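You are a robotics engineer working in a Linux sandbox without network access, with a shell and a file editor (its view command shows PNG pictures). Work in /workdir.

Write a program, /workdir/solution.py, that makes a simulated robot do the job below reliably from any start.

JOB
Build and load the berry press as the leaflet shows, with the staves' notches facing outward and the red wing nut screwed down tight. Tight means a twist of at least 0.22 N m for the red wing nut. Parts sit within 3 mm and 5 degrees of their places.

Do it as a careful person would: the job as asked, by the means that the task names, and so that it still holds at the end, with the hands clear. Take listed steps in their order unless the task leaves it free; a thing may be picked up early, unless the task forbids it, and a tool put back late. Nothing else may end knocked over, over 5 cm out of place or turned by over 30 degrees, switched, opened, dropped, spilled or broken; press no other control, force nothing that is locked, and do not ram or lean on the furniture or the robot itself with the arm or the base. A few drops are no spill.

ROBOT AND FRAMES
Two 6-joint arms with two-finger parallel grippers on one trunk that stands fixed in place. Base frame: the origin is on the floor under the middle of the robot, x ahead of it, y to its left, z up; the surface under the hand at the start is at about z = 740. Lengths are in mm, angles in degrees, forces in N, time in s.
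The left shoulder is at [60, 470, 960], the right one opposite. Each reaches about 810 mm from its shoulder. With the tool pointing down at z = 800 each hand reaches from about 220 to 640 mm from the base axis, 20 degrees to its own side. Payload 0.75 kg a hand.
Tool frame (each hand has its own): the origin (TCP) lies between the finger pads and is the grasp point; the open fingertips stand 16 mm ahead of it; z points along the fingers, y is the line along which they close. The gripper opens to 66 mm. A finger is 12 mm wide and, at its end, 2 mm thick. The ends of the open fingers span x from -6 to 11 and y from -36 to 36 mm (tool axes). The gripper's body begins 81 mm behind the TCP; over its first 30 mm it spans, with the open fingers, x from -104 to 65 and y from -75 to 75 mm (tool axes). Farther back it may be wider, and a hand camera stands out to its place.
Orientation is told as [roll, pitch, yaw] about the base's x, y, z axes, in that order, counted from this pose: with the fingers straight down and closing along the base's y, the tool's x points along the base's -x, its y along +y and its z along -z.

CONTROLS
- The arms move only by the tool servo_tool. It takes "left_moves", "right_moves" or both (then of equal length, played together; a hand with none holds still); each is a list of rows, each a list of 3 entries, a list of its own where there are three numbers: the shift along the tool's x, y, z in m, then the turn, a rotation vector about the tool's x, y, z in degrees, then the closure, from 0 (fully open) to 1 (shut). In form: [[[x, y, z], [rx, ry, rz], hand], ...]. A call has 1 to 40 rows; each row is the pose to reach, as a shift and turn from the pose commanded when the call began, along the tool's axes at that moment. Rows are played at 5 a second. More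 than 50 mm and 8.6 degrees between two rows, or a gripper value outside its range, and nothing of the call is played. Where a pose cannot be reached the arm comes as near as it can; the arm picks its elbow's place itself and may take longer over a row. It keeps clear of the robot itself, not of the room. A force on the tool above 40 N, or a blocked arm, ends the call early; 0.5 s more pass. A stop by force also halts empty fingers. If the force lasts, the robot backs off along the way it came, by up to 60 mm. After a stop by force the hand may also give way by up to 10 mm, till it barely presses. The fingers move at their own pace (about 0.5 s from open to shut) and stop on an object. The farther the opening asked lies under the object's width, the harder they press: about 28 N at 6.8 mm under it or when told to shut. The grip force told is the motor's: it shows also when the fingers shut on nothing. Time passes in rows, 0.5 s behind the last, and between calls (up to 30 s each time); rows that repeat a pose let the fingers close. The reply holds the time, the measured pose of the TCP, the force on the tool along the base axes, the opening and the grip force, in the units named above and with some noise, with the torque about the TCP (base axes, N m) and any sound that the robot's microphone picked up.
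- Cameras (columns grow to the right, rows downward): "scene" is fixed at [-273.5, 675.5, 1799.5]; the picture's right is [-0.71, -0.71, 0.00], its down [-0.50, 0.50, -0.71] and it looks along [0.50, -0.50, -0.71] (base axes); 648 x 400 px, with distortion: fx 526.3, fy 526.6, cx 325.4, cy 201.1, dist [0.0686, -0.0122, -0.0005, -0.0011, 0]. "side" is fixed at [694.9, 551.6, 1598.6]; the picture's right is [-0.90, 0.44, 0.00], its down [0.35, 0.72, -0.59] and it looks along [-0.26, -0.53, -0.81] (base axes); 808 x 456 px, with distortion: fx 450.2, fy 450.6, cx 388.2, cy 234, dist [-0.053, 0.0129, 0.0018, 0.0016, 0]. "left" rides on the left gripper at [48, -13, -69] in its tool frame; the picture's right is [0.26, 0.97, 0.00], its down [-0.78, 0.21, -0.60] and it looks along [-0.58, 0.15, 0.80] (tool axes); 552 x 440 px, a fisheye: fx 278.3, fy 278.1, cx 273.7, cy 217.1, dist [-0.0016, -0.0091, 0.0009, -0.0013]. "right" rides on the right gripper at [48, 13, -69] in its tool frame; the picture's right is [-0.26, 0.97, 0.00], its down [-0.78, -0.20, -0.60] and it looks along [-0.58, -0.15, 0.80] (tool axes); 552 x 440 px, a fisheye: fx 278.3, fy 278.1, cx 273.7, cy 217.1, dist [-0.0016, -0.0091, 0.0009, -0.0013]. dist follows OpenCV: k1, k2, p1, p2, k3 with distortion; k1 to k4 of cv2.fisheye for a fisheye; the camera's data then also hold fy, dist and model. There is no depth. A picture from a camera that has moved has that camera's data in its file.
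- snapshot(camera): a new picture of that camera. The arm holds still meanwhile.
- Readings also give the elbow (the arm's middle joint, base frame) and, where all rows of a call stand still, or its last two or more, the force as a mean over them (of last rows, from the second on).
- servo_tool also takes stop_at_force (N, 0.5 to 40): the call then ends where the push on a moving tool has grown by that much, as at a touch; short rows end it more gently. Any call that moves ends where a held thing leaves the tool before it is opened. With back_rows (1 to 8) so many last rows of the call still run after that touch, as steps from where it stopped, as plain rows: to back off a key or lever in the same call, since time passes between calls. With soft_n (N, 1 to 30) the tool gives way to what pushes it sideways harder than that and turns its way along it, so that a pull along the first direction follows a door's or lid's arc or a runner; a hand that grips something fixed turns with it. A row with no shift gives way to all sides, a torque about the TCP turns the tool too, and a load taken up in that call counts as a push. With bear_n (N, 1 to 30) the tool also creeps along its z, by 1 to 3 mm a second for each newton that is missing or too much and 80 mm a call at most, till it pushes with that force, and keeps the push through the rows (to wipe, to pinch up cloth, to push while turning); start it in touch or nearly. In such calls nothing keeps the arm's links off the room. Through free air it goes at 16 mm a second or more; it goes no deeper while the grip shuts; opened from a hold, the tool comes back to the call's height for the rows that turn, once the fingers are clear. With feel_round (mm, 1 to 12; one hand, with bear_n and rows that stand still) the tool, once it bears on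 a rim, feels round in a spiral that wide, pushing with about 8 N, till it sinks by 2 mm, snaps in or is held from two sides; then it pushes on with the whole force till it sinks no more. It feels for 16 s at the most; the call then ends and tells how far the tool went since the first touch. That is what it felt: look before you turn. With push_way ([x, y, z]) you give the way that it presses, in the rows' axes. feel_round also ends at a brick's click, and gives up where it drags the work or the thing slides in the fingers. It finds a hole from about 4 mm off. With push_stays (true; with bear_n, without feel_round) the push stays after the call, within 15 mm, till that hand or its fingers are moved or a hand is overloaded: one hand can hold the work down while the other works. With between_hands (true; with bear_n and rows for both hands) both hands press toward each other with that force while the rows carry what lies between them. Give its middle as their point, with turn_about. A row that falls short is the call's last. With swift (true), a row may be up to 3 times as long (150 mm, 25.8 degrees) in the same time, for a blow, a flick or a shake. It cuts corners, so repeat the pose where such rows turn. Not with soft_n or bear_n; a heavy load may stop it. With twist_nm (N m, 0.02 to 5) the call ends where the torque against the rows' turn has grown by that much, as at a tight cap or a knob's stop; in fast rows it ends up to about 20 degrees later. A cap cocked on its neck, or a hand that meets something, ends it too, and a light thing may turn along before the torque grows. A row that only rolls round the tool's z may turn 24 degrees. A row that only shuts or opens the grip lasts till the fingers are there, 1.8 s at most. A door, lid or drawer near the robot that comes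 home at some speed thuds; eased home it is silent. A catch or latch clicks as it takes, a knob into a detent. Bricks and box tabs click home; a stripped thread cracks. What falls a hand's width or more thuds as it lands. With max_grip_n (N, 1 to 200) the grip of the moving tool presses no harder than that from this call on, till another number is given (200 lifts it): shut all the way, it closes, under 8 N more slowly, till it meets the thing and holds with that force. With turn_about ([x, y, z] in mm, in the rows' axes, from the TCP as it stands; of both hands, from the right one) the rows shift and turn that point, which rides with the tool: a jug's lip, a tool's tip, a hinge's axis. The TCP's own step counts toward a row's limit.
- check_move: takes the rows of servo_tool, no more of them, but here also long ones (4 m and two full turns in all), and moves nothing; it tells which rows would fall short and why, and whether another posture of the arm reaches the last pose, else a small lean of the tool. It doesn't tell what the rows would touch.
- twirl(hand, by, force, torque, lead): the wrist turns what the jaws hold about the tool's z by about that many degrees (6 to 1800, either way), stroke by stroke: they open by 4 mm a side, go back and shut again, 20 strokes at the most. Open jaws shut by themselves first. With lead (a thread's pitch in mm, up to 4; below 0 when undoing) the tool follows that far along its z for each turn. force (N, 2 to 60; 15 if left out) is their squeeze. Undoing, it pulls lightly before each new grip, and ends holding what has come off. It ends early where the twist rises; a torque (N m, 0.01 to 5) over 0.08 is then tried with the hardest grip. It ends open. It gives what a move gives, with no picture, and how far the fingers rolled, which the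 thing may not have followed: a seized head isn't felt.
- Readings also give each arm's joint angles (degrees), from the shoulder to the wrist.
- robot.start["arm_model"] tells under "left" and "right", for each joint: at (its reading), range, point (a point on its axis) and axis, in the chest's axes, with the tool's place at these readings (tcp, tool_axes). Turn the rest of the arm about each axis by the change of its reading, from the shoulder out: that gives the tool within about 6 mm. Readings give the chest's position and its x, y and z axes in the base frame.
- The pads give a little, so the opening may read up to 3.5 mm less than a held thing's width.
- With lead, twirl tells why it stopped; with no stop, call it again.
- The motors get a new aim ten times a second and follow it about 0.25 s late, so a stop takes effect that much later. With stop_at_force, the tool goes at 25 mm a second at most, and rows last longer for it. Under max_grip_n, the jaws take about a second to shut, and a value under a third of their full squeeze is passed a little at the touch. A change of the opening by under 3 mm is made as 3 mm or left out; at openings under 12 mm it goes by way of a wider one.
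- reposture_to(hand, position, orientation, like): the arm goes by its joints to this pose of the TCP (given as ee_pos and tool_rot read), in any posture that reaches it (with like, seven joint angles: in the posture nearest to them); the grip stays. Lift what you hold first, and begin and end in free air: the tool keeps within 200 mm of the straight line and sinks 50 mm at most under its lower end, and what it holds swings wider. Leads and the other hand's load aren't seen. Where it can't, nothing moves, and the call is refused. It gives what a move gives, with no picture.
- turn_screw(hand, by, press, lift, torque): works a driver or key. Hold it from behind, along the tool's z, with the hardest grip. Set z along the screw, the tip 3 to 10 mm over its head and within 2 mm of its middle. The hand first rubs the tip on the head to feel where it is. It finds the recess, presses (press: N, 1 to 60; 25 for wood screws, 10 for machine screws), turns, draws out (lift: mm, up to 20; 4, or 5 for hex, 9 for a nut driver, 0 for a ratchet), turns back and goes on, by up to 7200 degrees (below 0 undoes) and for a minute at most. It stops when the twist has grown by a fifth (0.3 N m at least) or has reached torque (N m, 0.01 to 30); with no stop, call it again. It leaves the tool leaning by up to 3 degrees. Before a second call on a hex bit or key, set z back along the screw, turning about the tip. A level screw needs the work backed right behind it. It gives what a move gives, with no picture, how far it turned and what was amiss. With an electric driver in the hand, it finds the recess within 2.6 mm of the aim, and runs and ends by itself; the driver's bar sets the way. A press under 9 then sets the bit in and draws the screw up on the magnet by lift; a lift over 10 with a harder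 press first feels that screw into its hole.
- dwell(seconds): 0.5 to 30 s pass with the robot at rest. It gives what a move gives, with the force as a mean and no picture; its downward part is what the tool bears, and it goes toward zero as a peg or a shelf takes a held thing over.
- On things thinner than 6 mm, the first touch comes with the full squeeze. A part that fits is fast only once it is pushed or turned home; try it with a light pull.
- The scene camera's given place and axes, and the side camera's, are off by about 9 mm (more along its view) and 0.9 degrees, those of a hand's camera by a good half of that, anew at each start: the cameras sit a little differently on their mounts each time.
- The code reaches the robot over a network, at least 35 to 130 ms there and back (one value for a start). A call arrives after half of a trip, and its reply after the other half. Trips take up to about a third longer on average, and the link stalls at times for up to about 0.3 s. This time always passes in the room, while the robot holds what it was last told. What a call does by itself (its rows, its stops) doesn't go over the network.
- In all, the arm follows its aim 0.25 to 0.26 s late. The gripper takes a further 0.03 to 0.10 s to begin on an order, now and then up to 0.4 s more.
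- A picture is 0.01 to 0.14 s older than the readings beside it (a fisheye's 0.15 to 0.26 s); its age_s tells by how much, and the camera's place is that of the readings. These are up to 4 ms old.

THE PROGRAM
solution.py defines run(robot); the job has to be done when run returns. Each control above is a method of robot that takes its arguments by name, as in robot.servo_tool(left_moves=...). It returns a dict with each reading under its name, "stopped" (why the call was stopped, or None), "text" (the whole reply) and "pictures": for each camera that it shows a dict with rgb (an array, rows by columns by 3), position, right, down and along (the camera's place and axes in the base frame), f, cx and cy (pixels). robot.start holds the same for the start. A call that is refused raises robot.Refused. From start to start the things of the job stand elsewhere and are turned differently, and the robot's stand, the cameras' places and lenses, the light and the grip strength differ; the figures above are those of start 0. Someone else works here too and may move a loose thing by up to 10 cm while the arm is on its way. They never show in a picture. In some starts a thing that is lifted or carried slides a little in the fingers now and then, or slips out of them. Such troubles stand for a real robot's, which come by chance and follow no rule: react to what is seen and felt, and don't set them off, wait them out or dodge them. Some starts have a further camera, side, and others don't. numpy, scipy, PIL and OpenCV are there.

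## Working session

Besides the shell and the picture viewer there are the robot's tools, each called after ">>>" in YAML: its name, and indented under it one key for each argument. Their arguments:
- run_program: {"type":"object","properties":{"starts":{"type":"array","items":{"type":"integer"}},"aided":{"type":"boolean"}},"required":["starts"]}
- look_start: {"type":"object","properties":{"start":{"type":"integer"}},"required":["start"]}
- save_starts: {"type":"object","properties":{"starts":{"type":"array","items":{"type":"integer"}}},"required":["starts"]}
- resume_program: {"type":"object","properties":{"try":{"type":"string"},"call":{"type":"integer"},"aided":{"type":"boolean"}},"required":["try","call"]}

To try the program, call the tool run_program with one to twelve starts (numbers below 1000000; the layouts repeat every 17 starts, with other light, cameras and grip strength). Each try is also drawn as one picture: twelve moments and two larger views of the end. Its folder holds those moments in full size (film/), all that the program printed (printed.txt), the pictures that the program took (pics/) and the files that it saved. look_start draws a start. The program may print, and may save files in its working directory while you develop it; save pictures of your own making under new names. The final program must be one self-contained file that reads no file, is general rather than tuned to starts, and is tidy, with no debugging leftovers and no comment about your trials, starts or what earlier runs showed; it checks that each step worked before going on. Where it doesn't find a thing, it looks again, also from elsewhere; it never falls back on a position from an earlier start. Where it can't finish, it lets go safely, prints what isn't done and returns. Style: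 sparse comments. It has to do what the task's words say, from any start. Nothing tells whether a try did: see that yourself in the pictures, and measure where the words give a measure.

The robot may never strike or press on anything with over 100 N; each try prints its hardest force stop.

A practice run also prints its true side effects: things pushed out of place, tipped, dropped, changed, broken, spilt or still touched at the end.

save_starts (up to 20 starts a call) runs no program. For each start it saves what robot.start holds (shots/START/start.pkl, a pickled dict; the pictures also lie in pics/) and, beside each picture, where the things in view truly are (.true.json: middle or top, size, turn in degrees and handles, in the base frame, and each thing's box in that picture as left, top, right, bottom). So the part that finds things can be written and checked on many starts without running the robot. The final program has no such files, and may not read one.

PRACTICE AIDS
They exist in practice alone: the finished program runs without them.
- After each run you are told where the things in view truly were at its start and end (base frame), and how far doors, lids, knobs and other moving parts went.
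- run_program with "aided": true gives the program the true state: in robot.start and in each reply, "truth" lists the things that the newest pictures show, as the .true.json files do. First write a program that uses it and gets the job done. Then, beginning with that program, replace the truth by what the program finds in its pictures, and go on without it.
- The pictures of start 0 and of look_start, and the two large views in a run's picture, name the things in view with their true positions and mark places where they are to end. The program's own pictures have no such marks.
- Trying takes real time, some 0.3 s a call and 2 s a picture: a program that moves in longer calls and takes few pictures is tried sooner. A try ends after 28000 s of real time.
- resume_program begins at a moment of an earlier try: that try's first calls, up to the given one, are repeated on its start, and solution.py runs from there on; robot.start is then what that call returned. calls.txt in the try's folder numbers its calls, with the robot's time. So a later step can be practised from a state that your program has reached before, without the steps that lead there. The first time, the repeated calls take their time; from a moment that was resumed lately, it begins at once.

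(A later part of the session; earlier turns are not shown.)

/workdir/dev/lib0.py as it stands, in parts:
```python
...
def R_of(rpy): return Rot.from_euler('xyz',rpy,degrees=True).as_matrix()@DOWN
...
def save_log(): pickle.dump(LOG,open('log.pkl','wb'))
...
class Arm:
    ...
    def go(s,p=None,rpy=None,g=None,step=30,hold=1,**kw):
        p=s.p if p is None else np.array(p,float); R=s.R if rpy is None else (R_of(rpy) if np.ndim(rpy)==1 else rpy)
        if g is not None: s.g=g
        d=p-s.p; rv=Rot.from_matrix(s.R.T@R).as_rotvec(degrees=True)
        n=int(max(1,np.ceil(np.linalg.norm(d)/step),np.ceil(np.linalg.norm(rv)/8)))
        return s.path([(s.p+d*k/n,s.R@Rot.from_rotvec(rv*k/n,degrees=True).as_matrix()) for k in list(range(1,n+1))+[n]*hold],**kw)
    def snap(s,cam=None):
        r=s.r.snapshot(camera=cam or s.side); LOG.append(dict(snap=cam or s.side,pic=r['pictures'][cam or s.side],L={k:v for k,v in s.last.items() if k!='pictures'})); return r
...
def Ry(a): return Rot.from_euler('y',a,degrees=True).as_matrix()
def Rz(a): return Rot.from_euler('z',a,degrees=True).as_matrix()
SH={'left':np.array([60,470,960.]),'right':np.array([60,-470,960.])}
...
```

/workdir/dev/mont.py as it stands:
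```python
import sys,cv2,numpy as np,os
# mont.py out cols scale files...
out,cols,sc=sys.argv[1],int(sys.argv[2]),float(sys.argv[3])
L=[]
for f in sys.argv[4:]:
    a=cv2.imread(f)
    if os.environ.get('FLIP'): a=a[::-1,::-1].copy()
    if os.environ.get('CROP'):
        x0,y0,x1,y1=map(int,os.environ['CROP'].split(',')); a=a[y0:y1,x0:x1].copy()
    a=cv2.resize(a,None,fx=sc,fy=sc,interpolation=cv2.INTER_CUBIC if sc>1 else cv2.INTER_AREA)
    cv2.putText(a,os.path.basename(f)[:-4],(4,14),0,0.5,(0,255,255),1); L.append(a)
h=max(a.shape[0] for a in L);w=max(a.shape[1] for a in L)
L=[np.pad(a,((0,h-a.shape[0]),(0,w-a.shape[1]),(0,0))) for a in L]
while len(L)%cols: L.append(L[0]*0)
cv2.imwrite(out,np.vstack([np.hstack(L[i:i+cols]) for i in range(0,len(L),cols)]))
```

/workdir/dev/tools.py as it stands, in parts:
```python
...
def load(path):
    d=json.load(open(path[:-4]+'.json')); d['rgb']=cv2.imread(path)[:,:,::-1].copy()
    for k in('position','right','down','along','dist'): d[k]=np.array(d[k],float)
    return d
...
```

View /workdir/start0/pics/000_scene.png

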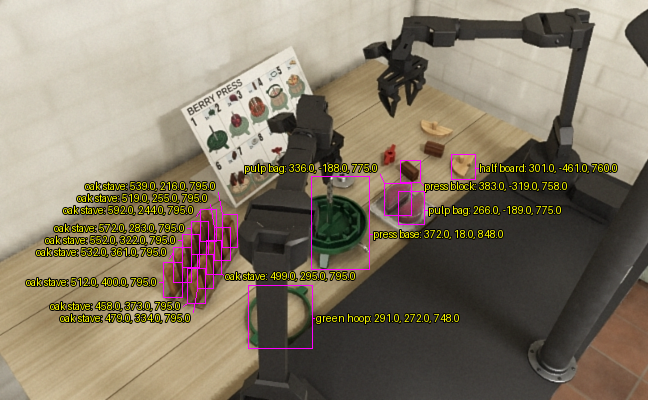

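```bash
cd /workdir; cat solution.py | tail -40; cat shots/0/pics/000_scene.true.json | head -60; ls start0 start0/pics runs/002_start13; cat runs/007_start0/calls.txt | head -20
```

```text
def frame(z,xhint):
    z=np.array(z,float);z/=np.linalg.norm(z);x=np.array(xhint,float);x=x-z*(x@z);x/=np.linalg.norm(x)
    return np.c_[x,np.cross(z,x),z]
def run(robot):
    A={'left':Arm(robot,'left'),'right':Arm(robot,'right')}
    def view(a,C,d,yaw,pitch,off=-25):
        R=Rz(yaw)@R_of([0,pitch,0]); cy=-13 if a.side=='left' else 13
        p=np.array(C)-R@[48+off,cy,-69+d]
        if reach(a.side,p,R)>596: print('unreach',C,yaw,pitch,reach(a.side,p,R)); return
        a.go(p,rpy_of(R)); a.snap()
    a=A['right']; a.go([380,-330,1030],[0,0,0])
    a=A['left']; B=[363,17,785]
    view(a,B,290,-45,-10,-20); view(a,B,290,0,-10,-20)
    view(a,B,260,-50,-30,-60)
    a.go([330,250,980],[0,0,0])
    view(a,[363,80,785],175,0,0,-10)
    view(a,[363,60,785],170,-84,-10,-40)
    a.go([400,250,980],[0,-10,-84])
    view(a,[400,70,785],170,-130,0,-50)
    view(a,[400,70,785],160,-130,-20,-70)
    a.go([330,250,980],[0,0,0])
    H=[291,272,748]
    view(a,H,220,0,0);view(a,H,160,-60,-10,-50);view(a,[303,190,748],130,-80,-20,-50)
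    S=[499,295,800]
    a.go([330,300,950],[0,0,0])
    view(a,S,200,27,0,-30);view(a,S,160,27,-30,-50);view(a,S,150,27,-45,-70)
    a.go([400,400,950],[0,0,0])
    view(a,[458,373,800],170,-63,-10,-40);view(a,[458,373,800],150,-63,-40,-60); view(a,[458,373,830],125,-63,-40,-40)
    a.go([400,400,1000],[0,0,0])
    # look at the right gripper
    r=A['right']
    r.go([420,-80,1060],[0,0,0])
    a.go([380,90,1040],[0,-50,-80]); a.snap()
    for y in (90,180):
        r.go(None,[0,0,y-90*(y>100)*1.5]); a.snap()
    r.go(None,[0,0,100],g=1,hold=4); a.snap()
    r.go(None,[0,0,10],g=1,hold=4); a.snap()
    for g in (1,.85,.7,.5,.25):
        r.go(g=g,hold=4); r.snap()
    save_log()
{"time_s": 0.0, "things": [{"name": "press base", "centre": [372.0, 18.0, 848.0], "size": [198.0, 233.0, 216.0], "yaw": -84.0, "tilt": 0, "foot_top_z": [740.0, 956.0], "box": [311, 176, 369, 269]}, {"name": "oak stave", "centre": [458.0, 373.0, 795.0], "size": [29.0, 14.0, 95.0], "yaw": -63.0, "tilt": 0, "foot_top_z": [748.0, 843.0], "box": [187, 268, 205, 303]}, {"name": "oak stave", "centre": [479.0, 334.0, 795.0], "size": [29.0, 14.0, 95.0], "yaw": -63.0, "tilt": 0, "foot_top_z": [748.0, 843.0], "box": [197, 254, 213, 288]}, {"name": "oak stave", "centre": [499.0, 295.0, 795.0], "size": [29.0, 14.0, 95.0], "yaw": -63.0, "tilt": 0, "foot_top_z": [748.0, 843.0], "box": [206, 240, 221, 274]}, {"name": "oak stave", "centre": [519.0, 255.0, 795.0], "size": [29.0, 14.0, 95.0], "yaw": -63.0, "tilt": 0, "foot_top_z": [748.0, 843.0], "box": [214, 227, 230, 260]}, {"name": "oak stave", "centre": [539.0, 216.0, 795.0], "size": [29.0, 14.0, 95.0], "yaw": -63.0, "tilt": 0, "foot_top_z": [748.0, 843.0], "box": [222, 214, 237, 247]}, {"name": "oak stave", "centre": [512.0, 400.0, 795.0], "size": [29.0, 14.0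, 95.0], "yaw": -63.0, "tilt": 0, "foot_top_z": [748.0, 843.0], "box": [163, 262, 182, 297]}, {"name": "oak stave", "centre": [532.0, 361.0, 795.0], "size": [29.0, 14.0, 95.0], "yaw": -63.0, "tilt": 0, "foot_top_z": [748.0, 843.0], "box": [173, 247, 191, 282]}, {"name": "oak stave", "centre": [552.0, 322.0, 795.0], "size": [29.0, 14.0, 95.0], "yaw": -63.0, "tilt": 0, "foot_top_z": [748.0, 843.0], "box": [182, 234, 199, 267]}, {"name": "oak stave", "centre": [572.0, 283.0, 795.0], "size": [29.0, 14.0, 95.0], "yaw": -63.0, "tilt": 0, "foot_top_z": [748.0, 843.0], "box": [191, 221, 208, 254]}, {"name": "oak stave", "centre": [592.0, 244.0, 795.0], "size": [29.0, 14.0, 95.0], "yaw": -63.0, "tilt": 0, "foot_top_z": [748.0, 843.0], "box": [200, 209, 216, 241]}, {"name": "green hoop", "centre": [291.0, 272.0, 748.0], "size": [184.0, 146.0, 16.0], "yaw": -82.0, "tilt": 0, "foot_top_z": [740.0, 756.0], "box": [248, 285, 312, 348]}, {"name": "pulp bag", "centre": [336.0, -188.0, 775.0], "size": [95.0, 38.0, 62.0], "yaw": -89.0, "tilt": 0, "foot_top_z": [744.0, 806.0], "box": [384, 183, 411, 215]}, {"name": "half board", "centre": [301.0, -461.0, 760.0], "size": [106.0, 53.0, 40.0], "yaw": -73.0, "tilt": 0, "foot_top_z": [740.0, 780.0], "box": [451, 154, 475, 179]}, {"name": "press block", "centre": [383.0, -319.0, 758.0], "size": [24.0, 56.0, 36.0], "yaw": 79.0, "tilt": 0, "foot_top_z": [740.0, 776.0], "box": [400, 160, 420, 182]}, {"name": "pulp bag", "centre": [266.0, -189.0, 775.0], "size": [95.0, 38.0, 62.0], "yaw": 91.0, "tilt": 0, "foot_top_z": [744.0, 806.0], "box": [398, 191, 424, 224]}]}runs/002_start13:
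pics

start0:
pics

start0/pics:
000_left.json
000_left.png
000_right.json
000_right.png
000_scene.json
000_scene.png
000_side.json
000_side.png
1 1.6 s servo_tool
2 3.6 s servo_tool
3 3.7 s snapshot
4 5.7 s servo_tool
5 5.8 s snapshot
6 8.1 s servo_tool
7 8.2 s snapshot
8 10.6 s servo_tool
9 12.8 s servo_tool
10 12.9 s snapshot
11 15.9 s servo_tool
12 16.0 s snapshot
13 18.2 s servo_tool
14 20.4 s servo_tool
15 20.6 s snapshot
16 22.0 s servo_tool
17 22.1 s snapshot
18 26.3 s servo_tool
19 27.7 s servo_tool
20 27.8 s snapshot
```

```bash
cd /workdir; ls tmp; ls runs/003_start0/pics runs/004_start0/pics runs/005_start0/pics | grep png | tr '\n' ' '; FLIP=1 python3 dev/mont.py tmp/a.png 3 0.9 runs/006_start0/pics/{043,045,048,051,054,056}_right.png
```

```text
a.png
b.png
lay.py
sc0.png
sc1.png
sc2.png
000_left.png 000_right.png 000_scene.png 000_side.png 002_left.png 004_right.png 007_right.png 009_right.png 012_right.png 014_right.png 016_right.png 000_left.png 000_right.png 000_scene.png 000_side.png 006_left.png 008_left.png 010_left.png 012_left.png 015_left.png 000_left.png 000_right.png 000_scene.png 000_side.png 004_right.png 006_right.png 008_right.png 011_right.png 013_right.png 017_left.png 020_left.png 022_left.png 024_left.png 026_left.png 
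```

View /workdir/tmp/a.png

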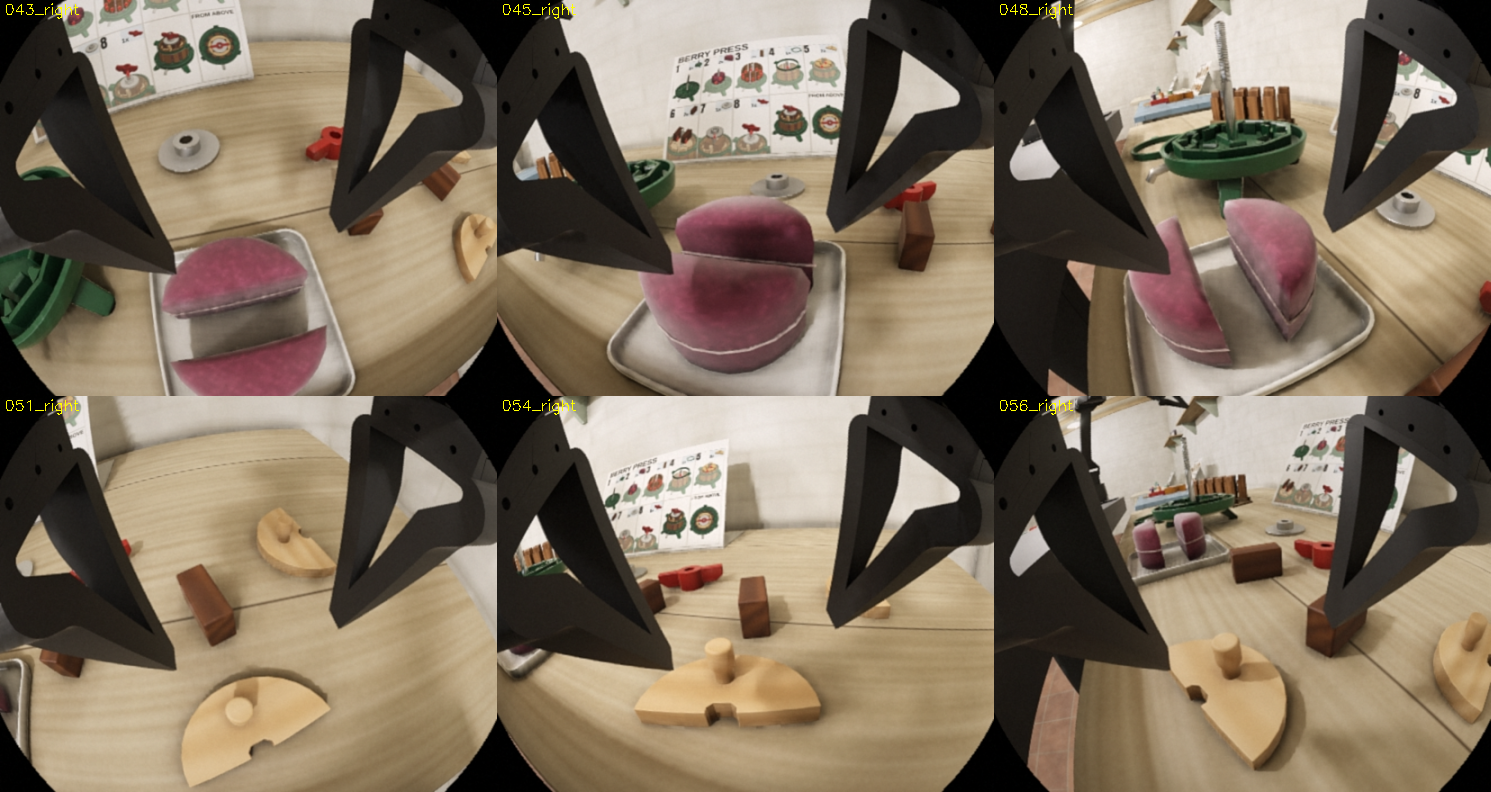

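```bash
cd /workdir; FLIP=1 python3 dev/mont.py tmp/a.png 3 0.9 runs/006_start0/pics/{068,071,079}_right.png runs/007_start0/pics/{008,029,043}_left.png; cat dev/rect.py
```

```text
from cam import *
c=load('../runs/005_start0/pics/006_right.png')
def un(x,y): return [551-(60+(x-792)/1.8),439-(40+y/1.8)]
P=[un(1008,318),un(1220,276),un(1349,620),un(1083,700)]
d=rays(c,P); K,R=KR(c); n=d@R.T; n=n[:,:2]/n[:,2:]
# aspect from orthogonality: scan
H=cv2.getPerspectiveTransform(np.float32([[0,0],[1,0],[1,1],[0,1]]),np.float32(n))
asp=np.linalg.norm(H[:,1])/np.linalg.norm(H[:,0]); print(asp,H[:,0]@H[:,1])
W=900;u,v=np.meshgrid(np.arange(W)/W,np.arange(int(W*asp))/W/asp)
q=np.stack([u,v,u*0+1],-1).reshape(-1,3)@H.T
uv=proj(c,q@R+c['position']).reshape(*u.shape,2).astype(np.float32)
im=cv2.remap(c['rgb'][:,:,::-1],uv[...,0],uv[...,1],cv2.INTER_CUBIC)
cv2.imwrite('../tmp/a.png',(255*(im[200:1200]/255.)**.6).astype(np.uint8))
```

View /workdir/tmp/a.png

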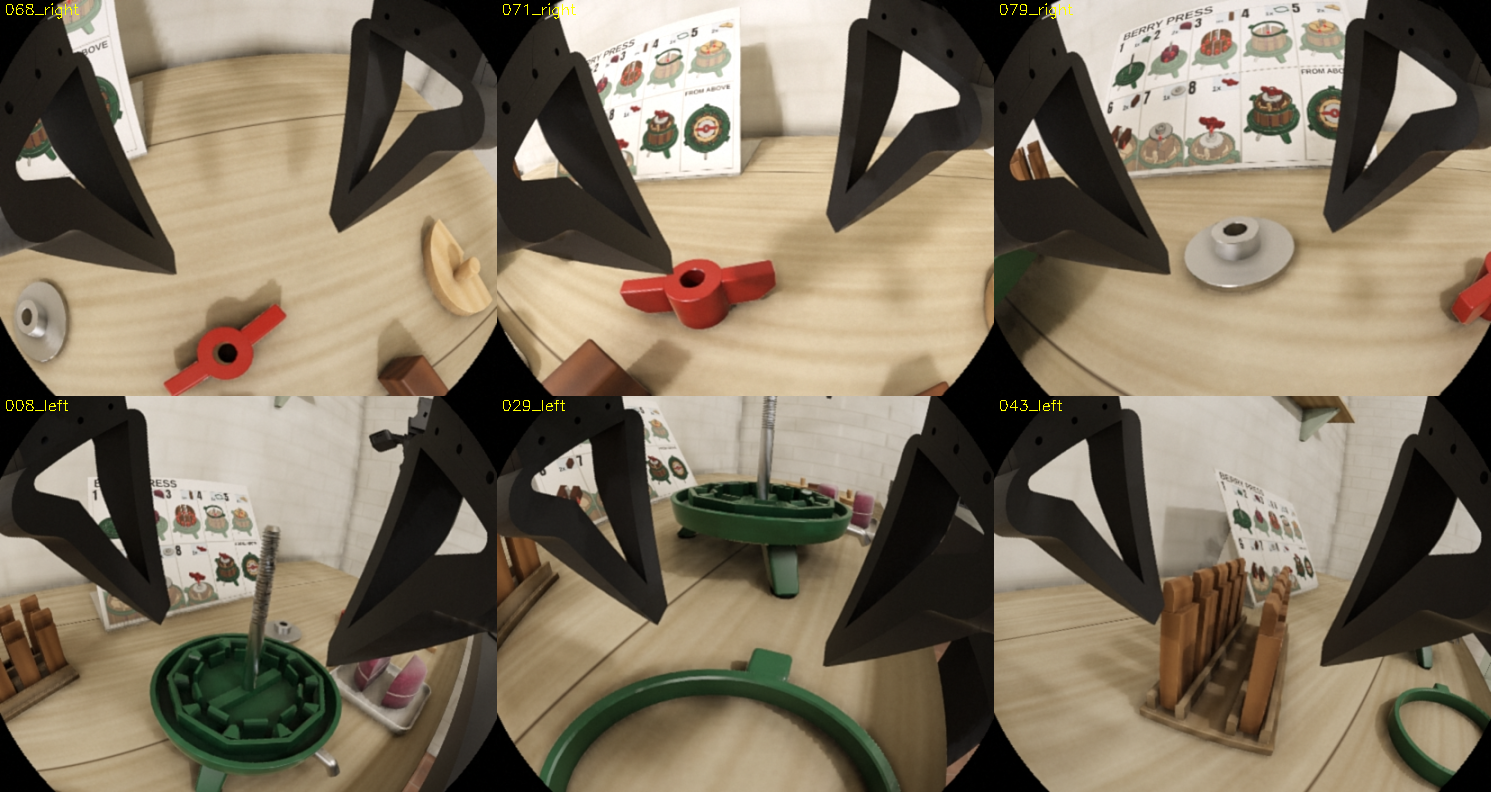

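```bash
cd /workdir; FLIP=1 python3 dev/mont.py tmp/a.png 3 0.9 runs/005_start0/pics/{004,006,008,011,013}_right.png runs/005_start0/pics/022_left.png
```

```text
(no output)
```

View /workdir/tmp/a.png

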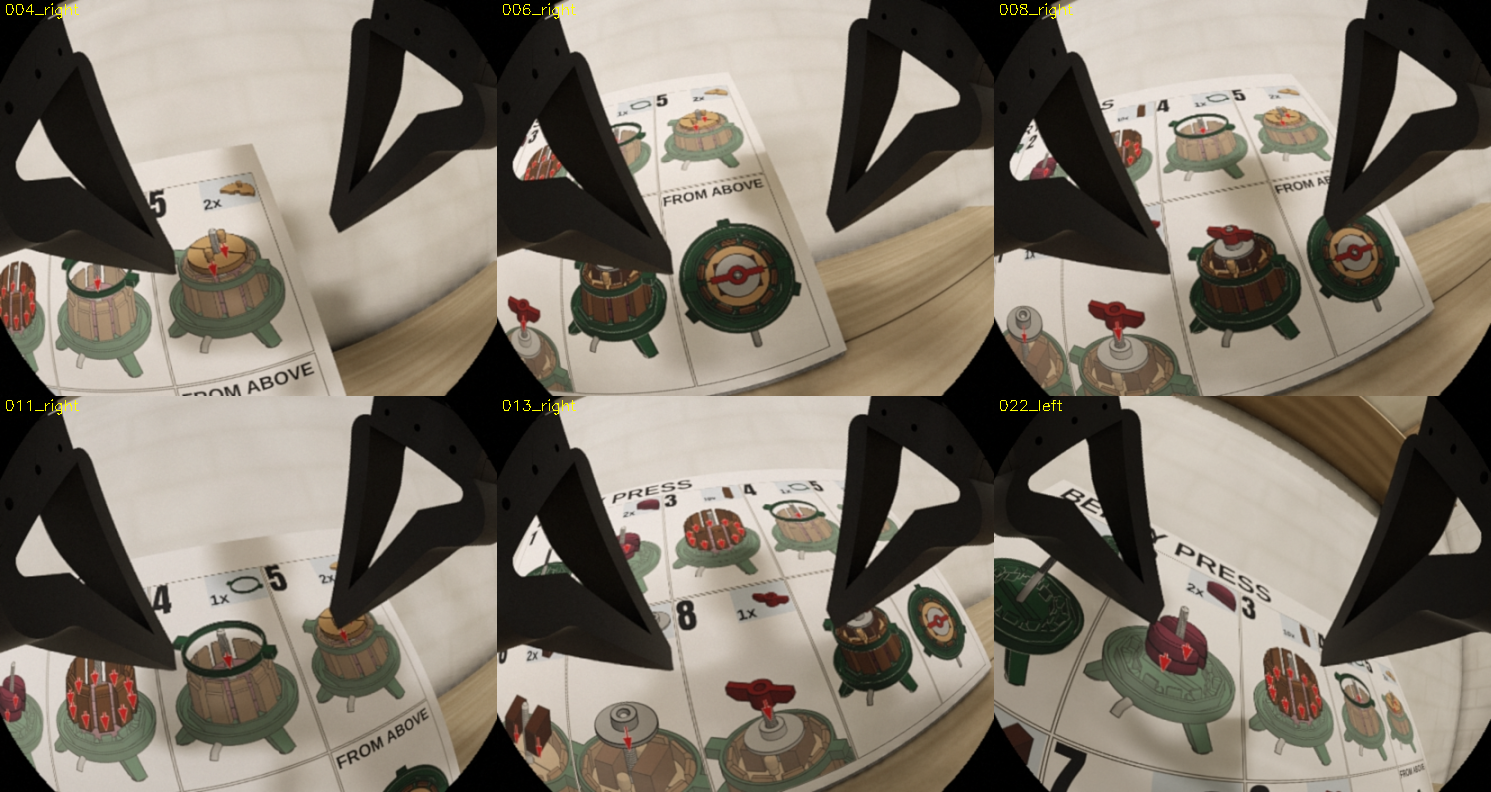

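```bash
cd /workdir/dev; cat > an1.py <<'E'
from lib0 import *
np.set_printoptions(precision=2,suppress=True,linewidth=170)
def ik(side,p,R,near):
    s=-1 if side=='left' else 1
    w=p-R[:,2]*199.8-SH[side]; q0=np.degrees(np.arctan2(w[1],w[0])); r=np.hypot(w[0],w[1]); d=np.hypot(r,w[2])
    L1=np.hypot(59.55,300);L2=300; off=np.degrees(np.arctan2(59.55,300))
    e=np.degrees(np.arccos(np.clip((d*d-L1*L1-L2*L2)/(2*L1*L2),-1,1)))
    a=np.degrees(np.arctan2(r,w[2]))-np.degrees(np.arctan2(L2*np.sin(np.radians(e)),L1+L2*np.cos(np.radians(e))))
    q1=a-off;q3=e+off
    M=(Rz(q0)@Ry(q1+q3)).T@R; a,b,c=Rot.from_matrix(M).as_euler('ZYZ',degrees=True)
    return np.array([s*q0,q1,0,q3,s*a,b,s*c])
L=pickle.load(open('../runs/007_start0/log.pkl','rb'))
for e in L:
    if 'snap' in e or e['side']!='left': continue
    s=e['side']; q=np.array(e['L'][s+'_joint angles']); qc=ik(s,e['p'],e['R'],q)
    qm=ik(s,np.array(e['L'][s+'_ee_pos']),R_of(e['L'][s+'_tool_rot']),q)
    prev=ik(s,*e['poses'][max(-len(e['poses']),-3)],q)
    k=[0,1,3,4,5,6]
    print(q[k].round(0),'lag',(q-qc)[k].round(2),'dir',(qc-prev)[k].round(1))
print(L[0]['L']['text'])
E
python3 an1.py
```

```text
[56. 29. 58. -2. 83. 11.] lag [-0.07  0.07 -0.63 -0.22  1.08  0.43] dir [ 0.3  2.5 -3.   0.2 -1.3 -7.1]
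[60. 32. 53. -9. 90. 59.] lag [-0.06 -0.   -0.29 -0.08  0.47 -0.5 ] dir [ 0.5  0.9 -1.5 -0.8  1.8  7.8]
[ 58.   3. 115.  -9.  33.  14.] lag [ 0.39  0.72 -0.02 -1.38 -0.14  1.55] dir [-1.1 -2.7  6.4  2.7 -7.1 -9.5]
[ 39.   0. 106.   0.  74.  39.] lag [ 0.23  0.26  0.52  0.3  -0.38 -0.17] dir [-3.1  0.4 -1.5  1.   4.8  2.7]
[48. 34. 72.  0. 74. 48.] lag [-0.07 -0.6   0.55  0.3   0.05 -0.17] dir [ 0.9  5.5 -6.9  0.   1.4  0.9]
[ 49.  31.  81.   6.  61. -37.] lag [-0.1   1.23 -0.42 -0.28  0.3   0.38] dir [-0.  -0.1  0.4  1.1 -0.5 -8.2]
[ 29.   8.  97.   9.  70. -58.] lag [ 0.03  1.02 -0.39  0.09 -0.19  0.2 ] dir [-3.5 -2.5  0.7  0.3  2.3 -3.3]
[ 49.  41.  60.  -0.  78. -80.] lag [ 0.11 -0.21  0.39 -0.1  -0.18  0.41] dir [ 2.3  6.1 -8.4 -1.3  3.1 -4. ]
[ 37.  42.  65.  21.  74. -99.] lag [ 0.08 -0.35 -0.27 -0.14 -0.26  0.06] dir [-4.2  1.2  0.7  6.9  0.1 -6.4]
[ 39.   1. 105.   0.  74.  38.] lag [-0.47  0.66 -0.28  0.3  -0.28 -0.67] dir [-0.  -1.5  0.4 -0.8  2.3  7.8]
[ 36.   0. 121.   0.  58.  36.] lag [ 0.03 -0.08 -0.75  0.4   0.23 -0.17] dir [-1.1  0.7  5.1  0.  -5.8 -1.1]
[ 34.   0. 138.   9.  33. -33.] lag [-0.06 -0.3  -0.58  0.79  0.13 -0.76] dir [ -0.7   0.6   1.6   2.5  -2.8 -10.4]
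[ 38.  14. 130.  34.  24. -72.] lag [ 0.12  0.25 -0.13  0.1  -0.22  0.17] dir [  1.1   4.7  -3.1  10.1  -1.6 -14.9]
[ 32.  -3. 116.   0.  68.  32.] lag [-0.2   0.37  0.45  0.5  -0.32 -0.6 ] dir [-1.1 -0.3 -2.4 -0.4  4.7  6.3]
[19. 25. 79.  1. 76. 45.] lag [ 0.03 -0.53  0.69  0.7  -0.26 -0.67] dir [-1.3  4.6 -6.9 -0.   2.2  2.5]
[ 37.  17. 110. -38.  46.  90.] lag [-0.02  1.   -0.48  0.41  0.03 -0.06] dir [  5.2  -0.3   6.2 -13.3  -3.8  15.9]
[ 47.  21. 118. -66.  48. 124.] lag [ 0.02 -0.69 -0.62  0.9  -0.21 -0.75] dir [  4.9   3.7   3.3 -13.1   2.7  17.2]
[ 12.   2. 110.   0.  68.  12.] lag [ 0.27  0.09  0.81  0.5  -0.39  0.17] dir [ -4.6   0.8  -4.4   3.9   9.1 -10.1]
[  8.  13. 105.  11.  57. -61.] lag [-0.04 -0.25  0.56  0.76  0.1  -0.53] dir [-0.6  1.9 -1.3  1.7 -0.6 -9.4]
[ -14.   15.  124.   59.   48. -120.] lag [ 0.04  0.02 -0.35  0.51  0.57 -0.37] dir [ -5.5   2.6   3.2  12.4   2.2 -16.4]
[  -9.   14.  121.   57.   48. -112.] lag [-0.49  1.07  0.35  0.84  0.74 -0.86] dir [ 2.5 -1.  -1.6 -1.1 -0.1  4.3]
[ 11.  -2. 104.   1.  78.  11.] lag [-0.43 -0.64  0.84  0.6  -0.4  -0.43] dir [ 1.2  0.9 -3.6 -1.8  6.5  7.8]
[ 38.   5. 102.  48.  44. -69.] lag [-0.5  -0.27  0.02 -0.26  0.58  0.1 ] dir [ 1.4  2.9 -2.5  6.1 -0.1 -9.9]
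clock: 1.6
left_ee_pos: [328.4, 129.3, 1033.6]
left_tool_rot: [0.9, 0.6, -0.2]
left_force: [-2.4, 4.0, -2.4]
left_wrist_torque: [-0.2, -0.09, 0.02]
left_gripper_width: 65.9
left_grasp_force: 0.0
left_joint angles: [51.8, 15.5, 0.0, 74.5, 0.0, 91.2, 51.6]
left_elbow: [145.0, 362.0, 1232.8]
right_ee_pos: [380.8, -329.4, 1026.7]
right_tool_rot: [-0.2, 0.5, 0.2]
right_force: [9.3, 4.2, 3.1]
right_wrist_torque: [-0.2, 0.25, 0.02]
right_gripper_width: 65.9
right_grasp_force: 0.0
right_joint angles: [23.6, -1.0, 0.0, 97.6, 0.0, 83.9, 23.4]
right_elbow: [110.0, -448.1, 1261.0]
right joints allow a turn about the tool's z of: [150.0, -190.0]
chest position: [-0.1, -0.0, 960.0]
chest axes: [[1.0, 0.0, 0.0], [0.0, 1.0, 0.0], [0.0, 0.0, 1.0]]
```

```bash
cd /workdir; python3 - <<'E'
import json,glob,numpy as np
for n in range(17):
    T={}
    for f in glob.glob(f'shots/{n}/pics/*.true.json'):
        for t in json.load(open(f))['things']: T[(t['name'],*t['centre'])]=t
    b=[t for t in T.values() if t['name']=='press base'][0]
    y=np.radians(b['yaw']); ax=np.array(b['centre'][:2])+9.5*np.array([-np.sin(y),np.cos(y)])
    st=[t for t in T.values() if 'stave' in t['name']]
    d=sorted(int(np.hypot(t['centre'][0]-60,t['centre'][1]-470)) for t in st)
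    print(n,ax.round(),b['yaw'],'L',int(np.hypot(ax[0]-60,ax[1]-470)),'R',int(np.hypot(ax[0]-60,ax[1]+470)),'staves',sorted(set(t['yaw'] for t in st)),d)
E
```

```text
0 [381.  19.] -84.0 L 553 R 585 staves [-63.0] [409, 440, 457, 472, 484, 506, 513, 542, 545, 578]
1 [554.  52.] -100.0 L 647 R 719 staves [-110.0] [530, 531, 534, 542, 553, 590, 590, 594, 601, 610]
2 [462. 165.] -84.0 L 504 R 751 staves [-91.0] [432, 434, 434, 440, 441, 492, 493, 494, 499, 500]
3 [387. -57.] -89.0 L 620 R 527 staves [-90.0] [507, 525, 545, 563, 569, 579, 595, 598, 619, 643]
4 [484. 124.] -82.0 L 547 R 730 staves [-75.0] [428, 439, 456, 474, 487, 497, 497, 510, 528, 548]
5 [378. 161.] -94.0 L 443 R 707 staves [-86.0] [396, 397, 402, 412, 428, 456, 457, 461, 470, 484]
6 [420.  49.] -108.0 L 553 R 631 staves [-94.0] [441, 443, 450, 460, 474, 501, 503, 508, 518, 530]
7 [338. -49.] -78.0 L 588 R 504 staves [-92.0] [408, 422, 441, 462, 466, 479, 487, 495, 515, 537]
8 [465. 134.] -88.0 L 526 R 727 staves [-95.0] [497, 497, 499, 507, 517, 557, 557, 559, 566, 575]
9 [454. 121.] 97.0 L 526 R 709 staves [-116.0] [450, 460, 472, 489, 508, 510, 518, 529, 544, 562]
10 [424. -20.] -96.0 L 610 R 579 staves [-110.0] [486, 486, 490, 491, 498, 546, 547, 550, 551, 556]
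11 [430. 117.] 96.0 L 511 R 693 staves [-77.0] [446, 456, 472, 490, 504, 512, 514, 528, 544, 564]
12 [406.  33.] -86.0 L 557 R 610 staves [-81.0] [448, 466, 487, 505, 511, 520, 538, 540, 561, 585]
13 [555. 113.] -7.0 L 610 R 765 staves [-81.0] [428, 439, 454, 473, 487, 495, 496, 510, 526, 546]
14 [410.  84.] -88.0 L 521 R 655 staves [-82.0] [421, 433, 448, 467, 481, 489, 491, 504, 521, 540]
15 [412.  81.] -97.0 L 525 R 653 staves [-100.0] [491, 493, 493, 498, 500, 551, 552, 553, 557, 559]
16 [350. -31.] -89.0 L 578 R 526 staves [-122.0] [428, 428, 432, 434, 443, 489, 489, 491, 493, 501]
```

```bash
cd /workdir; cat dev/lib0.py > solution.py; cat >> solution.py <<'E'
def run(robot):
    a=Arm(robot,'left')
    P=np.array([381.,110,930])
    a.go(P,[0,0,-50],quiet=True)
    for ax in range(3):
        for k in (1,2,3,4,6,8,7,6,5,4,2,0,-2,-4,-3,-2,-1,0):
            a.go(P+k*np.eye(3)[ax],hold=0,quiet=True)
    for k in range(3): a.go(P,hold=4,quiet=True)
    # lift the base by its spindle
    a.go([381,60,1010],[0,-15,-55]); a.snap()
    a.go([383,25,975]); a.snap()
    a.go([383,25,940],step=8); a.snap()
    a.go(g=1,hold=5); a.snap()
    for z in (944,948,952,958,966,974):
        a.go([383,25,z],hold=3)
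    a.snap(); a.snap('side')
    a.go([383,105,974],step=10); a.snap('side')
    a.go([383,105,940],step=5)
    a.go(g=0,hold=4); a.go([383,105,1020])
    save_log()
E
```

```text
(no output)
```

>>> run_program:
  starts: [0]

```text
start 0: the program ran to its end; ended at 76 s after 79 calls; force stops 0; side effects: none; picture: runs/008_start0/film.png
truly, at the start (base frame, mm): press base middle [372.0, 18.0, 848.0], turned -84.0 degrees; oak stave middle [458.0, 373.0, 795.0], turned -63.0 degrees; oak stave middle [479.0, 334.0, 795.0], turned -63.0 degrees; oak stave middle [499.0, 295.0, 795.0], turned -63.0 degrees; oak stave middle [519.0, 255.0, 795.0], turned -63.0 degrees; oak stave middle [539.0, 216.0, 795.0], turned -63.0 degrees; oak stave middle [512.0, 400.0, 795.0], turned -63.0 degrees; oak stave middle [532.0, 361.0, 795.0], turned -63.0 degrees; oak stave middle [552.0, 322.0, 795.0], turned -63.0 degrees; oak stave middle [572.0, 283.0, 795.0], turned -63.0 degrees; oak stave middle [592.0, 244.0, 795.0], turned -63.0 degrees; green hoop middle [291.0, 272.0, 748.0], turned -82.0 degrees; pulp bag middle [336.0, -188.0, 775.0], turned -89.0 degrees; half board middle [301.0, -461.0, 760.0], turned -73.0 degrees; press block middle [383.0, -319.0, 758.0], turned 79.0 degrees; pulp bag middle [266.0, -189.0, 775.0], turned 91.0 degrees
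truly, at the end (base frame, mm): press base middle [381.0, 26.0, 848.0], turned -77.0 degrees; oak stave middle [458.0, 373.0, 795.0], turned -63.0 degrees; oak stave middle [479.0, 334.0, 795.0], turned -63.0 degrees; oak stave middle [499.0, 295.0, 795.0], turned -63.0 degrees; oak stave middle [519.0, 255.0, 795.0], turned -63.0 degrees; oak stave middle [539.0, 216.0, 795.0], turned -63.0 degrees; oak stave middle [512.0, 400.0, 795.0], turned -63.0 degrees; oak stave middle [532.0, 361.0, 795.0], turned -63.0 degrees; oak stave middle [552.0, 322.0, 795.0], turned -63.0 degrees; oak stave middle [572.0, 283.0, 795.0], turned -63.0 degrees; oak stave middle [592.0, 244.0, 795.0], turned -63.0 degrees; green hoop middle [291.0, 272.0, 748.0], turned -82.0 degrees; pulp bag middle [336.0, -188.0, 775.0], turned -89.0 degrees; half board middle [301.0, -461.0, 760.0], turned -73.0 degrees; press block middle [383.0, -319.0, 758.0], turned 79.0 degrees; pulp bag middle [266.0, -189.0, 775.0], turned 91.0 degrees
left cmd [ 381.   60. 1010.] [  0. -15. -55.] err [  1.5   4.8 -13. ] [1.4 1.2 0.4] F [2.6, -1.9, -4.1] w 65.9 []
left cmd [383.  25. 975.] [  0. -15. -55.] err [-1.2  4.2  3. ] [ 0.1  0.3 -0.1] F [-7.7, 11.2, -1.7] w 65.9 []
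left cmd [383.  25. 940.] [  0. -15. -55.] err [1.4 0.5 6. ] [-0.6 -0.2  0. ] F [0.7, -0.7, 4.5] w 65.9 []
left cmd [383.  25. 940.] [  0. -15. -55.] err [-0.4 -0.9  5.2] [-0.5 -0.1 -0.4] F [-2.8, 4.9, 2.1] w 13.3 []
left cmd [383.  25. 944.] [  0. -15. -55.] err [-0.6 -0.8  1.2] [-0.4 -0.1 -0.3] F [-4.7, 4.6, -3.9] w 13.3 []
left cmd [383.  25. 948.] [  0. -15. -55.] err [-0.6 -0.9 -2.7] [-0.2  0.2 -0.3] F [-4.5, 7.3, -6.5] w 13.3 []
left cmd [383.  25. 952.] [  0. -15. -55.] err [-0.6 -0.8 -6.7] [-0.   0.4 -0.3] F [-0.5, 0.2, -9.4] w 13.3 []
left cmd [383.  25. 958.] [  0. -15. -55.] err [  0.6   2.5 -11.7] [0.7 0.5 0. ] F [4.6, -4.3, -10.5] w 13.3 []
left cmd [383.  25. 966.] [  0. -15. -55.] err [ -0.1   4.4 -17.2] [1.4 1.  0.2] F [-3.0, 5.5, -17.1] w 13.3 []
left cmd [383.  25. 974.] [  0. -15. -55.] err [ -0.1   6.4 -21. ] [2.  1.4 0.2] F [-4.2, 7.5, -20.0] w 13.3 []
left cmd [383. 105. 974.] [  0. -15. -55.] err [ -0.1 -38.4  -8.1] [ 0.8  0.4 -0.1] F [4.2, -5.0, 2.1] w 0.0 ['stopped in row 5 (left hand): the held thing left the tool; the commanded pose is now the measured one']
left cmd [383. 105. 940.] [  0.1 -14.1 -55.1] err [-0.8 -1.9 -7.2] [ 0.6  0.3 -0.1] F [8.2, -9.7, -0.7] w 0.0 []
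left cmd [383. 105. 940.] [  0.1 -14.1 -55.1] err [-0.3 -2.3 -7.1] [ 0.5  0.2 -0.1] F [-0.4, 0.2, -0.5] w 65.9 []
left cmd [ 383.  105. 1020.] [  0.1 -14.1 -55.1] err [ -1.9  -0.6 -11.9] [ 0.9  1.2 -0.1] F [1.2, -0.7, -6.1] w 65.9 []
```

```bash
cd /workdir/dev; sed -i 's/^L=pickle.*/if __name__!="__main__": L=[]\nelse: L=pickle.load(open("..\/runs\/007_start0\/log.pkl","rb"))/; s/^print(L\[0\].*//' an1.py; cat > an2.py <<'E'
from an1 import *
L=pickle.load(open('../runs/008_start0/log.pkl','rb'))
P=np.array([381.,110,930]); k=[0,1,3,4,5,6]
Q0=ik('left',P,L[0]['R'],0)
for e in L[:58]:
    s=e['side']; q=np.array(e['L'][s+'_joint angles']); qc=ik(s,e['p'],e['R'],q)
    p=np.array(e['L'][s+'_ee_pos'])
    print(e['p']-P,p-P,(qc-Q0)[k].round(1),(q-Q0)[k].round(1),e['L']['left_force'])
E
python3 an2.py; cd ..; ls runs/008_start0/pics; FLIP=1 python3 dev/mont.py tmp/a.png 3 0.7 runs/008_start0/pics/0[5-9]*_left.png
```

```text
[0. 0. 0.] [-1.9 -2.1  3.9] [0. 0. 0. 0. 0. 0.] [ 0.4 -0.4 -0.1 -0.1  0.2  0.4] [-3.4, 3.0, 1.5]
[1. 0. 0.] [-1.4 -1.7  3.8] [-0.1  0.1 -0.2  0.   0.1 -0.1] [ 0.3 -0.3 -0.1 -0.1  0.2  0.3] [-2.0, 2.3, 2.6]
[2. 0. 0.] [-0.4 -0.7  2.8] [-0.2  0.3 -0.4  0.   0.2 -0.2] [ 0.1 -0.2 -0.2 -0.1  0.2  0.1] [-7.2, 7.2, -1.9]
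[3. 0. 0.] [ 0.5 -0.6  1.5] [-0.3  0.4 -0.7  0.   0.3 -0.3] [ 0.   0.  -0.3 -0.1  0.2  0. ] [-9.2, 8.2, -1.6]
[4. 0. 0.] [2.1 0.2 1.9] [-0.4  0.5 -0.9  0.   0.4 -0.4] [-0.2  0.1 -0.4 -0.1  0.3 -0.2] [-7.1, 7.6, -2.2]
[6. 0. 0.] [ 3.3 -0.3  1.7] [-0.5  0.8 -1.3 -0.   0.5 -0.5] [-0.3  0.3 -0.8 -0.1  0.4 -0.3] [-8.3, 8.8, -2.7]
[8. 0. 0.] [4.9 0.7 2.1] [-0.7  1.1 -1.8  0.   0.7 -0.7] [-0.5  0.4 -1.  -0.1  0.5 -0.5] [-8.1, 9.2, -1.2]
[7. 0. 0.] [5.  0.6 1.8] [-0.6  1.  -1.6  0.   0.6 -0.6] [-0.5  0.4 -1.1 -0.1  0.5 -0.5] [-7.9, 8.5, -1.9]
[6. 0. 0.] [5.1 0.6 1.6] [-0.5  0.8 -1.3 -0.   0.5 -0.5] [-0.5  0.5 -1.1 -0.1  0.5 -0.5] [-8.4, 9.7, -1.7]
[5. 0. 0.] [5.2 0.5 1.7] [-0.4  0.7 -1.1 -0.   0.4 -0.4] [-0.5  0.5 -1.1 -0.1  0.5 -0.5] [-3.3, 4.5, 0.6]
[4. 0. 0.] [5.2 0.5 1.6] [-0.4  0.5 -0.9  0.   0.4 -0.4] [-0.5  0.5 -1.1 -0.1  0.5 -0.5] [1.7, -0.9, 1.4]
[2. 0. 0.] [ 4.5 -0.1  0.9] [-0.2  0.3 -0.4  0.   0.2 -0.2] [-0.4  0.5 -1.  -0.1  0.4 -0.4] [3.9, -4.3, 2.7]
[0. 0. 0.] [ 2.3  0.  -1. ] [0. 0. 0. 0. 0. 0.] [-0.2  0.5 -0.5 -0.1  0.3 -0.2] [5.5, -6.9, 2.0]
[-2.  0.  0.] [-0.3  0.5 -4. ] [ 0.2 -0.3  0.4  0.  -0.2  0.2] [ 0.   0.4  0.1 -0.1 -0.   0. ] [8.0, -8.9, 2.0]
[-4.  0.  0.] [-1.9  0.  -5.7] [ 0.4 -0.5  0.9  0.  -0.3  0.4] [ 0.2  0.4  0.4 -0.1 -0.2  0.2] [8.9, -8.9, 1.2]
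[-3.  0.  0.] [-1.9  0.1 -5.7] [ 0.3 -0.4  0.7  0.  -0.3  0.3] [ 0.2  0.4  0.4 -0.1 -0.2  0.2] [8.3, -9.3, -0.3]
[-2.  0.  0.] [-1.9  0.  -5.6] [ 0.2 -0.3  0.4  0.  -0.2  0.2] [ 0.2  0.4  0.4 -0.1 -0.2  0.2] [-0.2, 1.3, -3.8]
[-1.  0.  0.] [-1.9  0.  -5.4] [ 0.1 -0.1  0.2  0.  -0.1  0.1] [ 0.2  0.4  0.4 -0.1 -0.2  0.2] [-1.1, 0.7, -2.3]
[0. 0. 0.] [-2.1 -0.1 -5. ] [0. 0. 0. 0. 0. 0.] [ 0.2  0.4  0.3 -0.1 -0.1  0.1] [-3.4, 3.5, -3.2]
[0. 1. 0.] [-1.6  0.1 -4.5] [-0.1 -0.1  0.2 -0.  -0.1 -0.1] [ 0.1  0.4  0.2 -0.1 -0.   0.1] [-0.7, -0.1, -1.5]
[0. 2. 0.] [-1.2  0.3 -4.4] [-0.2 -0.3  0.5  0.  -0.2 -0.2] [ 0.1  0.4  0.2 -0.1 -0.   0. ] [2.9, -3.2, -1.8]
[0. 3. 0.] [-1.1  0.7 -4.6] [-0.2 -0.4  0.7  0.  -0.3 -0.2] [ 0.   0.4  0.3 -0.1 -0.1  0. ] [8.0, -9.2, 0.4]
[0. 4. 0.] [-0.7  1.  -4.4] [-0.3 -0.6  1.   0.  -0.4 -0.3] [ 0.   0.3  0.3 -0.1 -0.1 -0.1] [8.3, -9.9, 0.0]
[0. 6. 0.] [-1.   4.3 -7.1] [-0.5 -0.9  1.5  0.  -0.6 -0.5] [-0.2  0.3  1.  -0.1 -0.3 -0.3] [10.5, -11.6, -0.6]
[0. 8. 0.] [-1.6  7.2 -7.3] [-0.6 -1.2  1.9  0.  -0.8 -0.6] [-0.4 -0.3  1.9 -0.1 -0.7 -0.5] [9.8, -11.5, -0.3]
[0. 7. 0.] [-1.6  7.3 -7.3] [-0.6 -1.   1.7 -0.  -0.7 -0.6] [-0.4 -0.3  1.9 -0.1 -0.7 -0.5] [7.1, -8.9, -1.7]
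[0. 6. 0.] [-1.6  7.3 -7.1] [-0.5 -0.9  1.5  0.  -0.6 -0.5] [-0.4 -0.3  1.9 -0.1 -0.7 -0.5] [3.2, -2.7, -4.2]
[0. 5. 0.] [-1.8  7.3 -6.4] [-0.4 -0.7  1.2  0.  -0.5 -0.4] [-0.4 -0.3  1.9 -0.1 -0.7 -0.5] [-2.2, 1.9, -3.6]
[0. 4. 0.] [-0.6  6.1 -4.9] [-0.3 -0.6  1.   0.  -0.4 -0.3] [-0.4 -0.3  1.5 -0.1 -0.6 -0.5] [-3.8, 4.3, -3.3]
[0. 2. 0.] [-0.8  4.9 -3.2] [-0.2 -0.3  0.5  0.  -0.2 -0.2] [-0.3 -0.4  1.2 -0.1 -0.3 -0.3] [-4.8, 5.8, -3.4]
[0. 0. 0.] [-1.   3.2 -1.2] [0. 0. 0. 0. 0. 0.] [-0.1 -0.4  0.8 -0.1 -0.2 -0.2] [-5.0, 7.1, -2.6]
[ 0. -2.  0.] [-0.6  0.8  1.6] [ 0.2  0.3 -0.5  0.   0.2  0.2] [ 0.  -0.3  0.3 -0.1 -0.1  0. ] [-7.4, 9.0, -1.9]
[ 0. -4.  0.] [-0.5 -1.4  2.3] [ 0.3  0.6 -1.   0.   0.4  0.3] [ 0.2 -0.1 -0.4 -0.1  0.3  0.1] [-7.4, 10.7, -1.9]
[ 0. -3.  0.] [-0.4 -1.5  2.3] [ 0.2  0.5 -0.8  0.   0.3  0.2] [ 0.2  0.  -0.4 -0.1  0.3  0.2] [-7.0, 9.4, -1.3]
[ 0. -2.  0.] [-0.4 -1.6  2.4] [ 0.2  0.3 -0.5  0.   0.2  0.2] [ 0.2  0.  -0.4 -0.1  0.3  0.2] [-4.5, 5.8, -1.5]
[ 0. -1.  0.] [-0.4 -1.6  2.3] [ 0.1  0.2 -0.2  0.   0.1  0.1] [ 0.2  0.  -0.4 -0.1  0.3  0.2] [2.1, -1.6, 1.5]
[0. 0. 0.] [-0.6 -1.6  1.7] [0. 0. 0. 0. 0. 0.] [ 0.2  0.  -0.3 -0.1  0.3  0.1] [4.7, -6.1, 2.0]
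[0. 0. 1.] [-0.7 -1.5  1.6] [ 0.  -0.  -0.1 -0.   0.2  0. ] [ 0.2  0.  -0.3 -0.1  0.3  0.1] [3.8, -4.4, 1.6]
[0. 0. 2.] [-0.7 -1.4  1.5] [ 0.  -0.1 -0.2  0.   0.3 -0. ] [ 0.2  0.  -0.3 -0.1  0.3  0.1] [0.5, -2.3, -0.3]
[0. 0. 3.] [-1.  -1.1  1.6] [ 0.  -0.1 -0.4  0.   0.5 -0. ] [ 0.2  0.  -0.3 -0.1  0.4  0.1] [1.1, -1.1, -1.2]
[0. 0. 4.] [-1.2 -0.4  1.6] [ 0.  -0.2 -0.5  0.   0.7 -0. ] [ 0.2  0.  -0.3 -0.1  0.5  0.1] [2.1, -0.9, -1.2]
[0. 0. 6.] [-1.7  0.   1.9] [ 0.  -0.3 -0.7  0.   1.  -0. ] [ 0.2  0.  -0.3 -0.1  0.7  0.1] [-2.2, 1.5, -2.3]
[0. 0. 8.] [-2.4  0.9  2. ] [ 0.  -0.4 -1.   0.   1.3  0. ] [ 0.2  0.  -0.3 -0.1  1.   0.1] [-1.3, 0.4, -3.8]
[0. 0. 7.] [-2.4  0.8  2.2] [ 0.  -0.3 -0.8  0.   1.2  0. ] [ 0.2 -0.1 -0.3 -0.1  1.   0.1] [-0.6, 0.1, -2.2]
[0. 0. 6.] [-2.3  0.8  2.3] [ 0.  -0.3 -0.7  0.   1.  -0. ] [ 0.1 -0.1 -0.3 -0.1  1.   0.1] [0.4, -1.1, -1.0]
[0. 0. 5.] [-2.1  0.6  2.4] [ 0.  -0.2 -0.6  0.   0.8 -0. ] [ 0.1 -0.1 -0.3 -0.1  1.   0.1] [0.6, -0.2, -0.4]
[0. 0. 4.] [-1.8  0.2  2.3] [ 0.  -0.2 -0.5  0.   0.7 -0. ] [ 0.1 -0.1 -0.3 -0.1  0.9  0.1] [-0.1, -0.2, 0.4]
[0. 0. 2.] [-0.7 -0.2  2.2] [ 0.  -0.1 -0.2  0.   0.3 -0. ] [ 0.1 -0.1 -0.3 -0.1  0.6  0. ] [-0.9, -1.8, 0.7]
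[0. 0. 0.] [-0.4 -0.6  2.2] [0. 0. 0. 0. 0. 0.] [ 0.1 -0.1 -0.3 -0.1  0.4  0. ] [1.5, -2.0, 1.3]
[ 0.  0. -2.] [ 0.5 -1.3  2.3] [ 0.   0.1  0.2 -0.  -0.3  0. ] [ 0.1 -0.1 -0.3 -0.1 -0.   0. ] [1.1, -1.7, 2.9]
[ 0.  0. -4.] [ 0.2 -1.2  0. ] [ 0.   0.2  0.5  0.  -0.7  0. ] [ 0.1 -0.1  0.1 -0.1 -0.4  0. ] [2.1, -3.9, 4.1]
[ 0.  0. -3.] [ 0.2 -1.1 -0.1] [ 0.   0.1  0.3  0.  -0.5  0. ] [ 0.1 -0.1  0.2 -0.1 -0.4  0. ] [1.1, -3.3, 0.7]
[ 0.  0. -2.] [ 0.1 -1.  -0.3] [ 0.   0.1  0.2 -0.  -0.3  0. ] [ 0.1 -0.1  0.2 -0.1 -0.4  0. ] [1.4, -2.1, 1.7]
[ 0.  0. -1.] [-0.5 -0.4 -0.3] [ 0.   0.   0.1  0.  -0.2 -0. ] [ 0.1 -0.1  0.2 -0.1 -0.1  0. ] [-3.4, 4.7, -0.8]
[0. 0. 0.] [-0.5 -0.3 -0.3] [0. 0. 0. 0. 0. 0.] [ 0.1 -0.1  0.2 -0.1 -0.1  0. ] [2.2, -2.1, 1.1]
[0. 0. 0.] [-0.5 -0.2 -0.4] [0. 0. 0. 0. 0. 0.] [ 0.1 -0.1  0.2 -0.1 -0.1  0. ] [2.2, -1.9, 0.8]
[0. 0. 0.] [-0.6 -0.1 -0.5] [0. 0. 0. 0. 0. 0.] [ 0.1 -0.1  0.2 -0.1 -0.1  0. ] [1.4, -1.3, 0.6]
[0. 0. 0.] [-0.6  0.  -0.6] [0. 0. 0. 0. 0. 0.] [ 0.1 -0.1  0.2 -0.1 -0.1  0. ] [1.4, -2.7, 0.7]
000_left.json
000_left.png
000_right.json
000_right.png
000_scene.json
000_scene.png
000_side.json
000_side.png
069_left.json
069_left.png
071_left.json
071_left.png
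073_left.json
073_left.png
076_left.json
076_left.png
084_left.json
084_left.png
085_side.json
085_side.png
087_side.json
087_side.png
```

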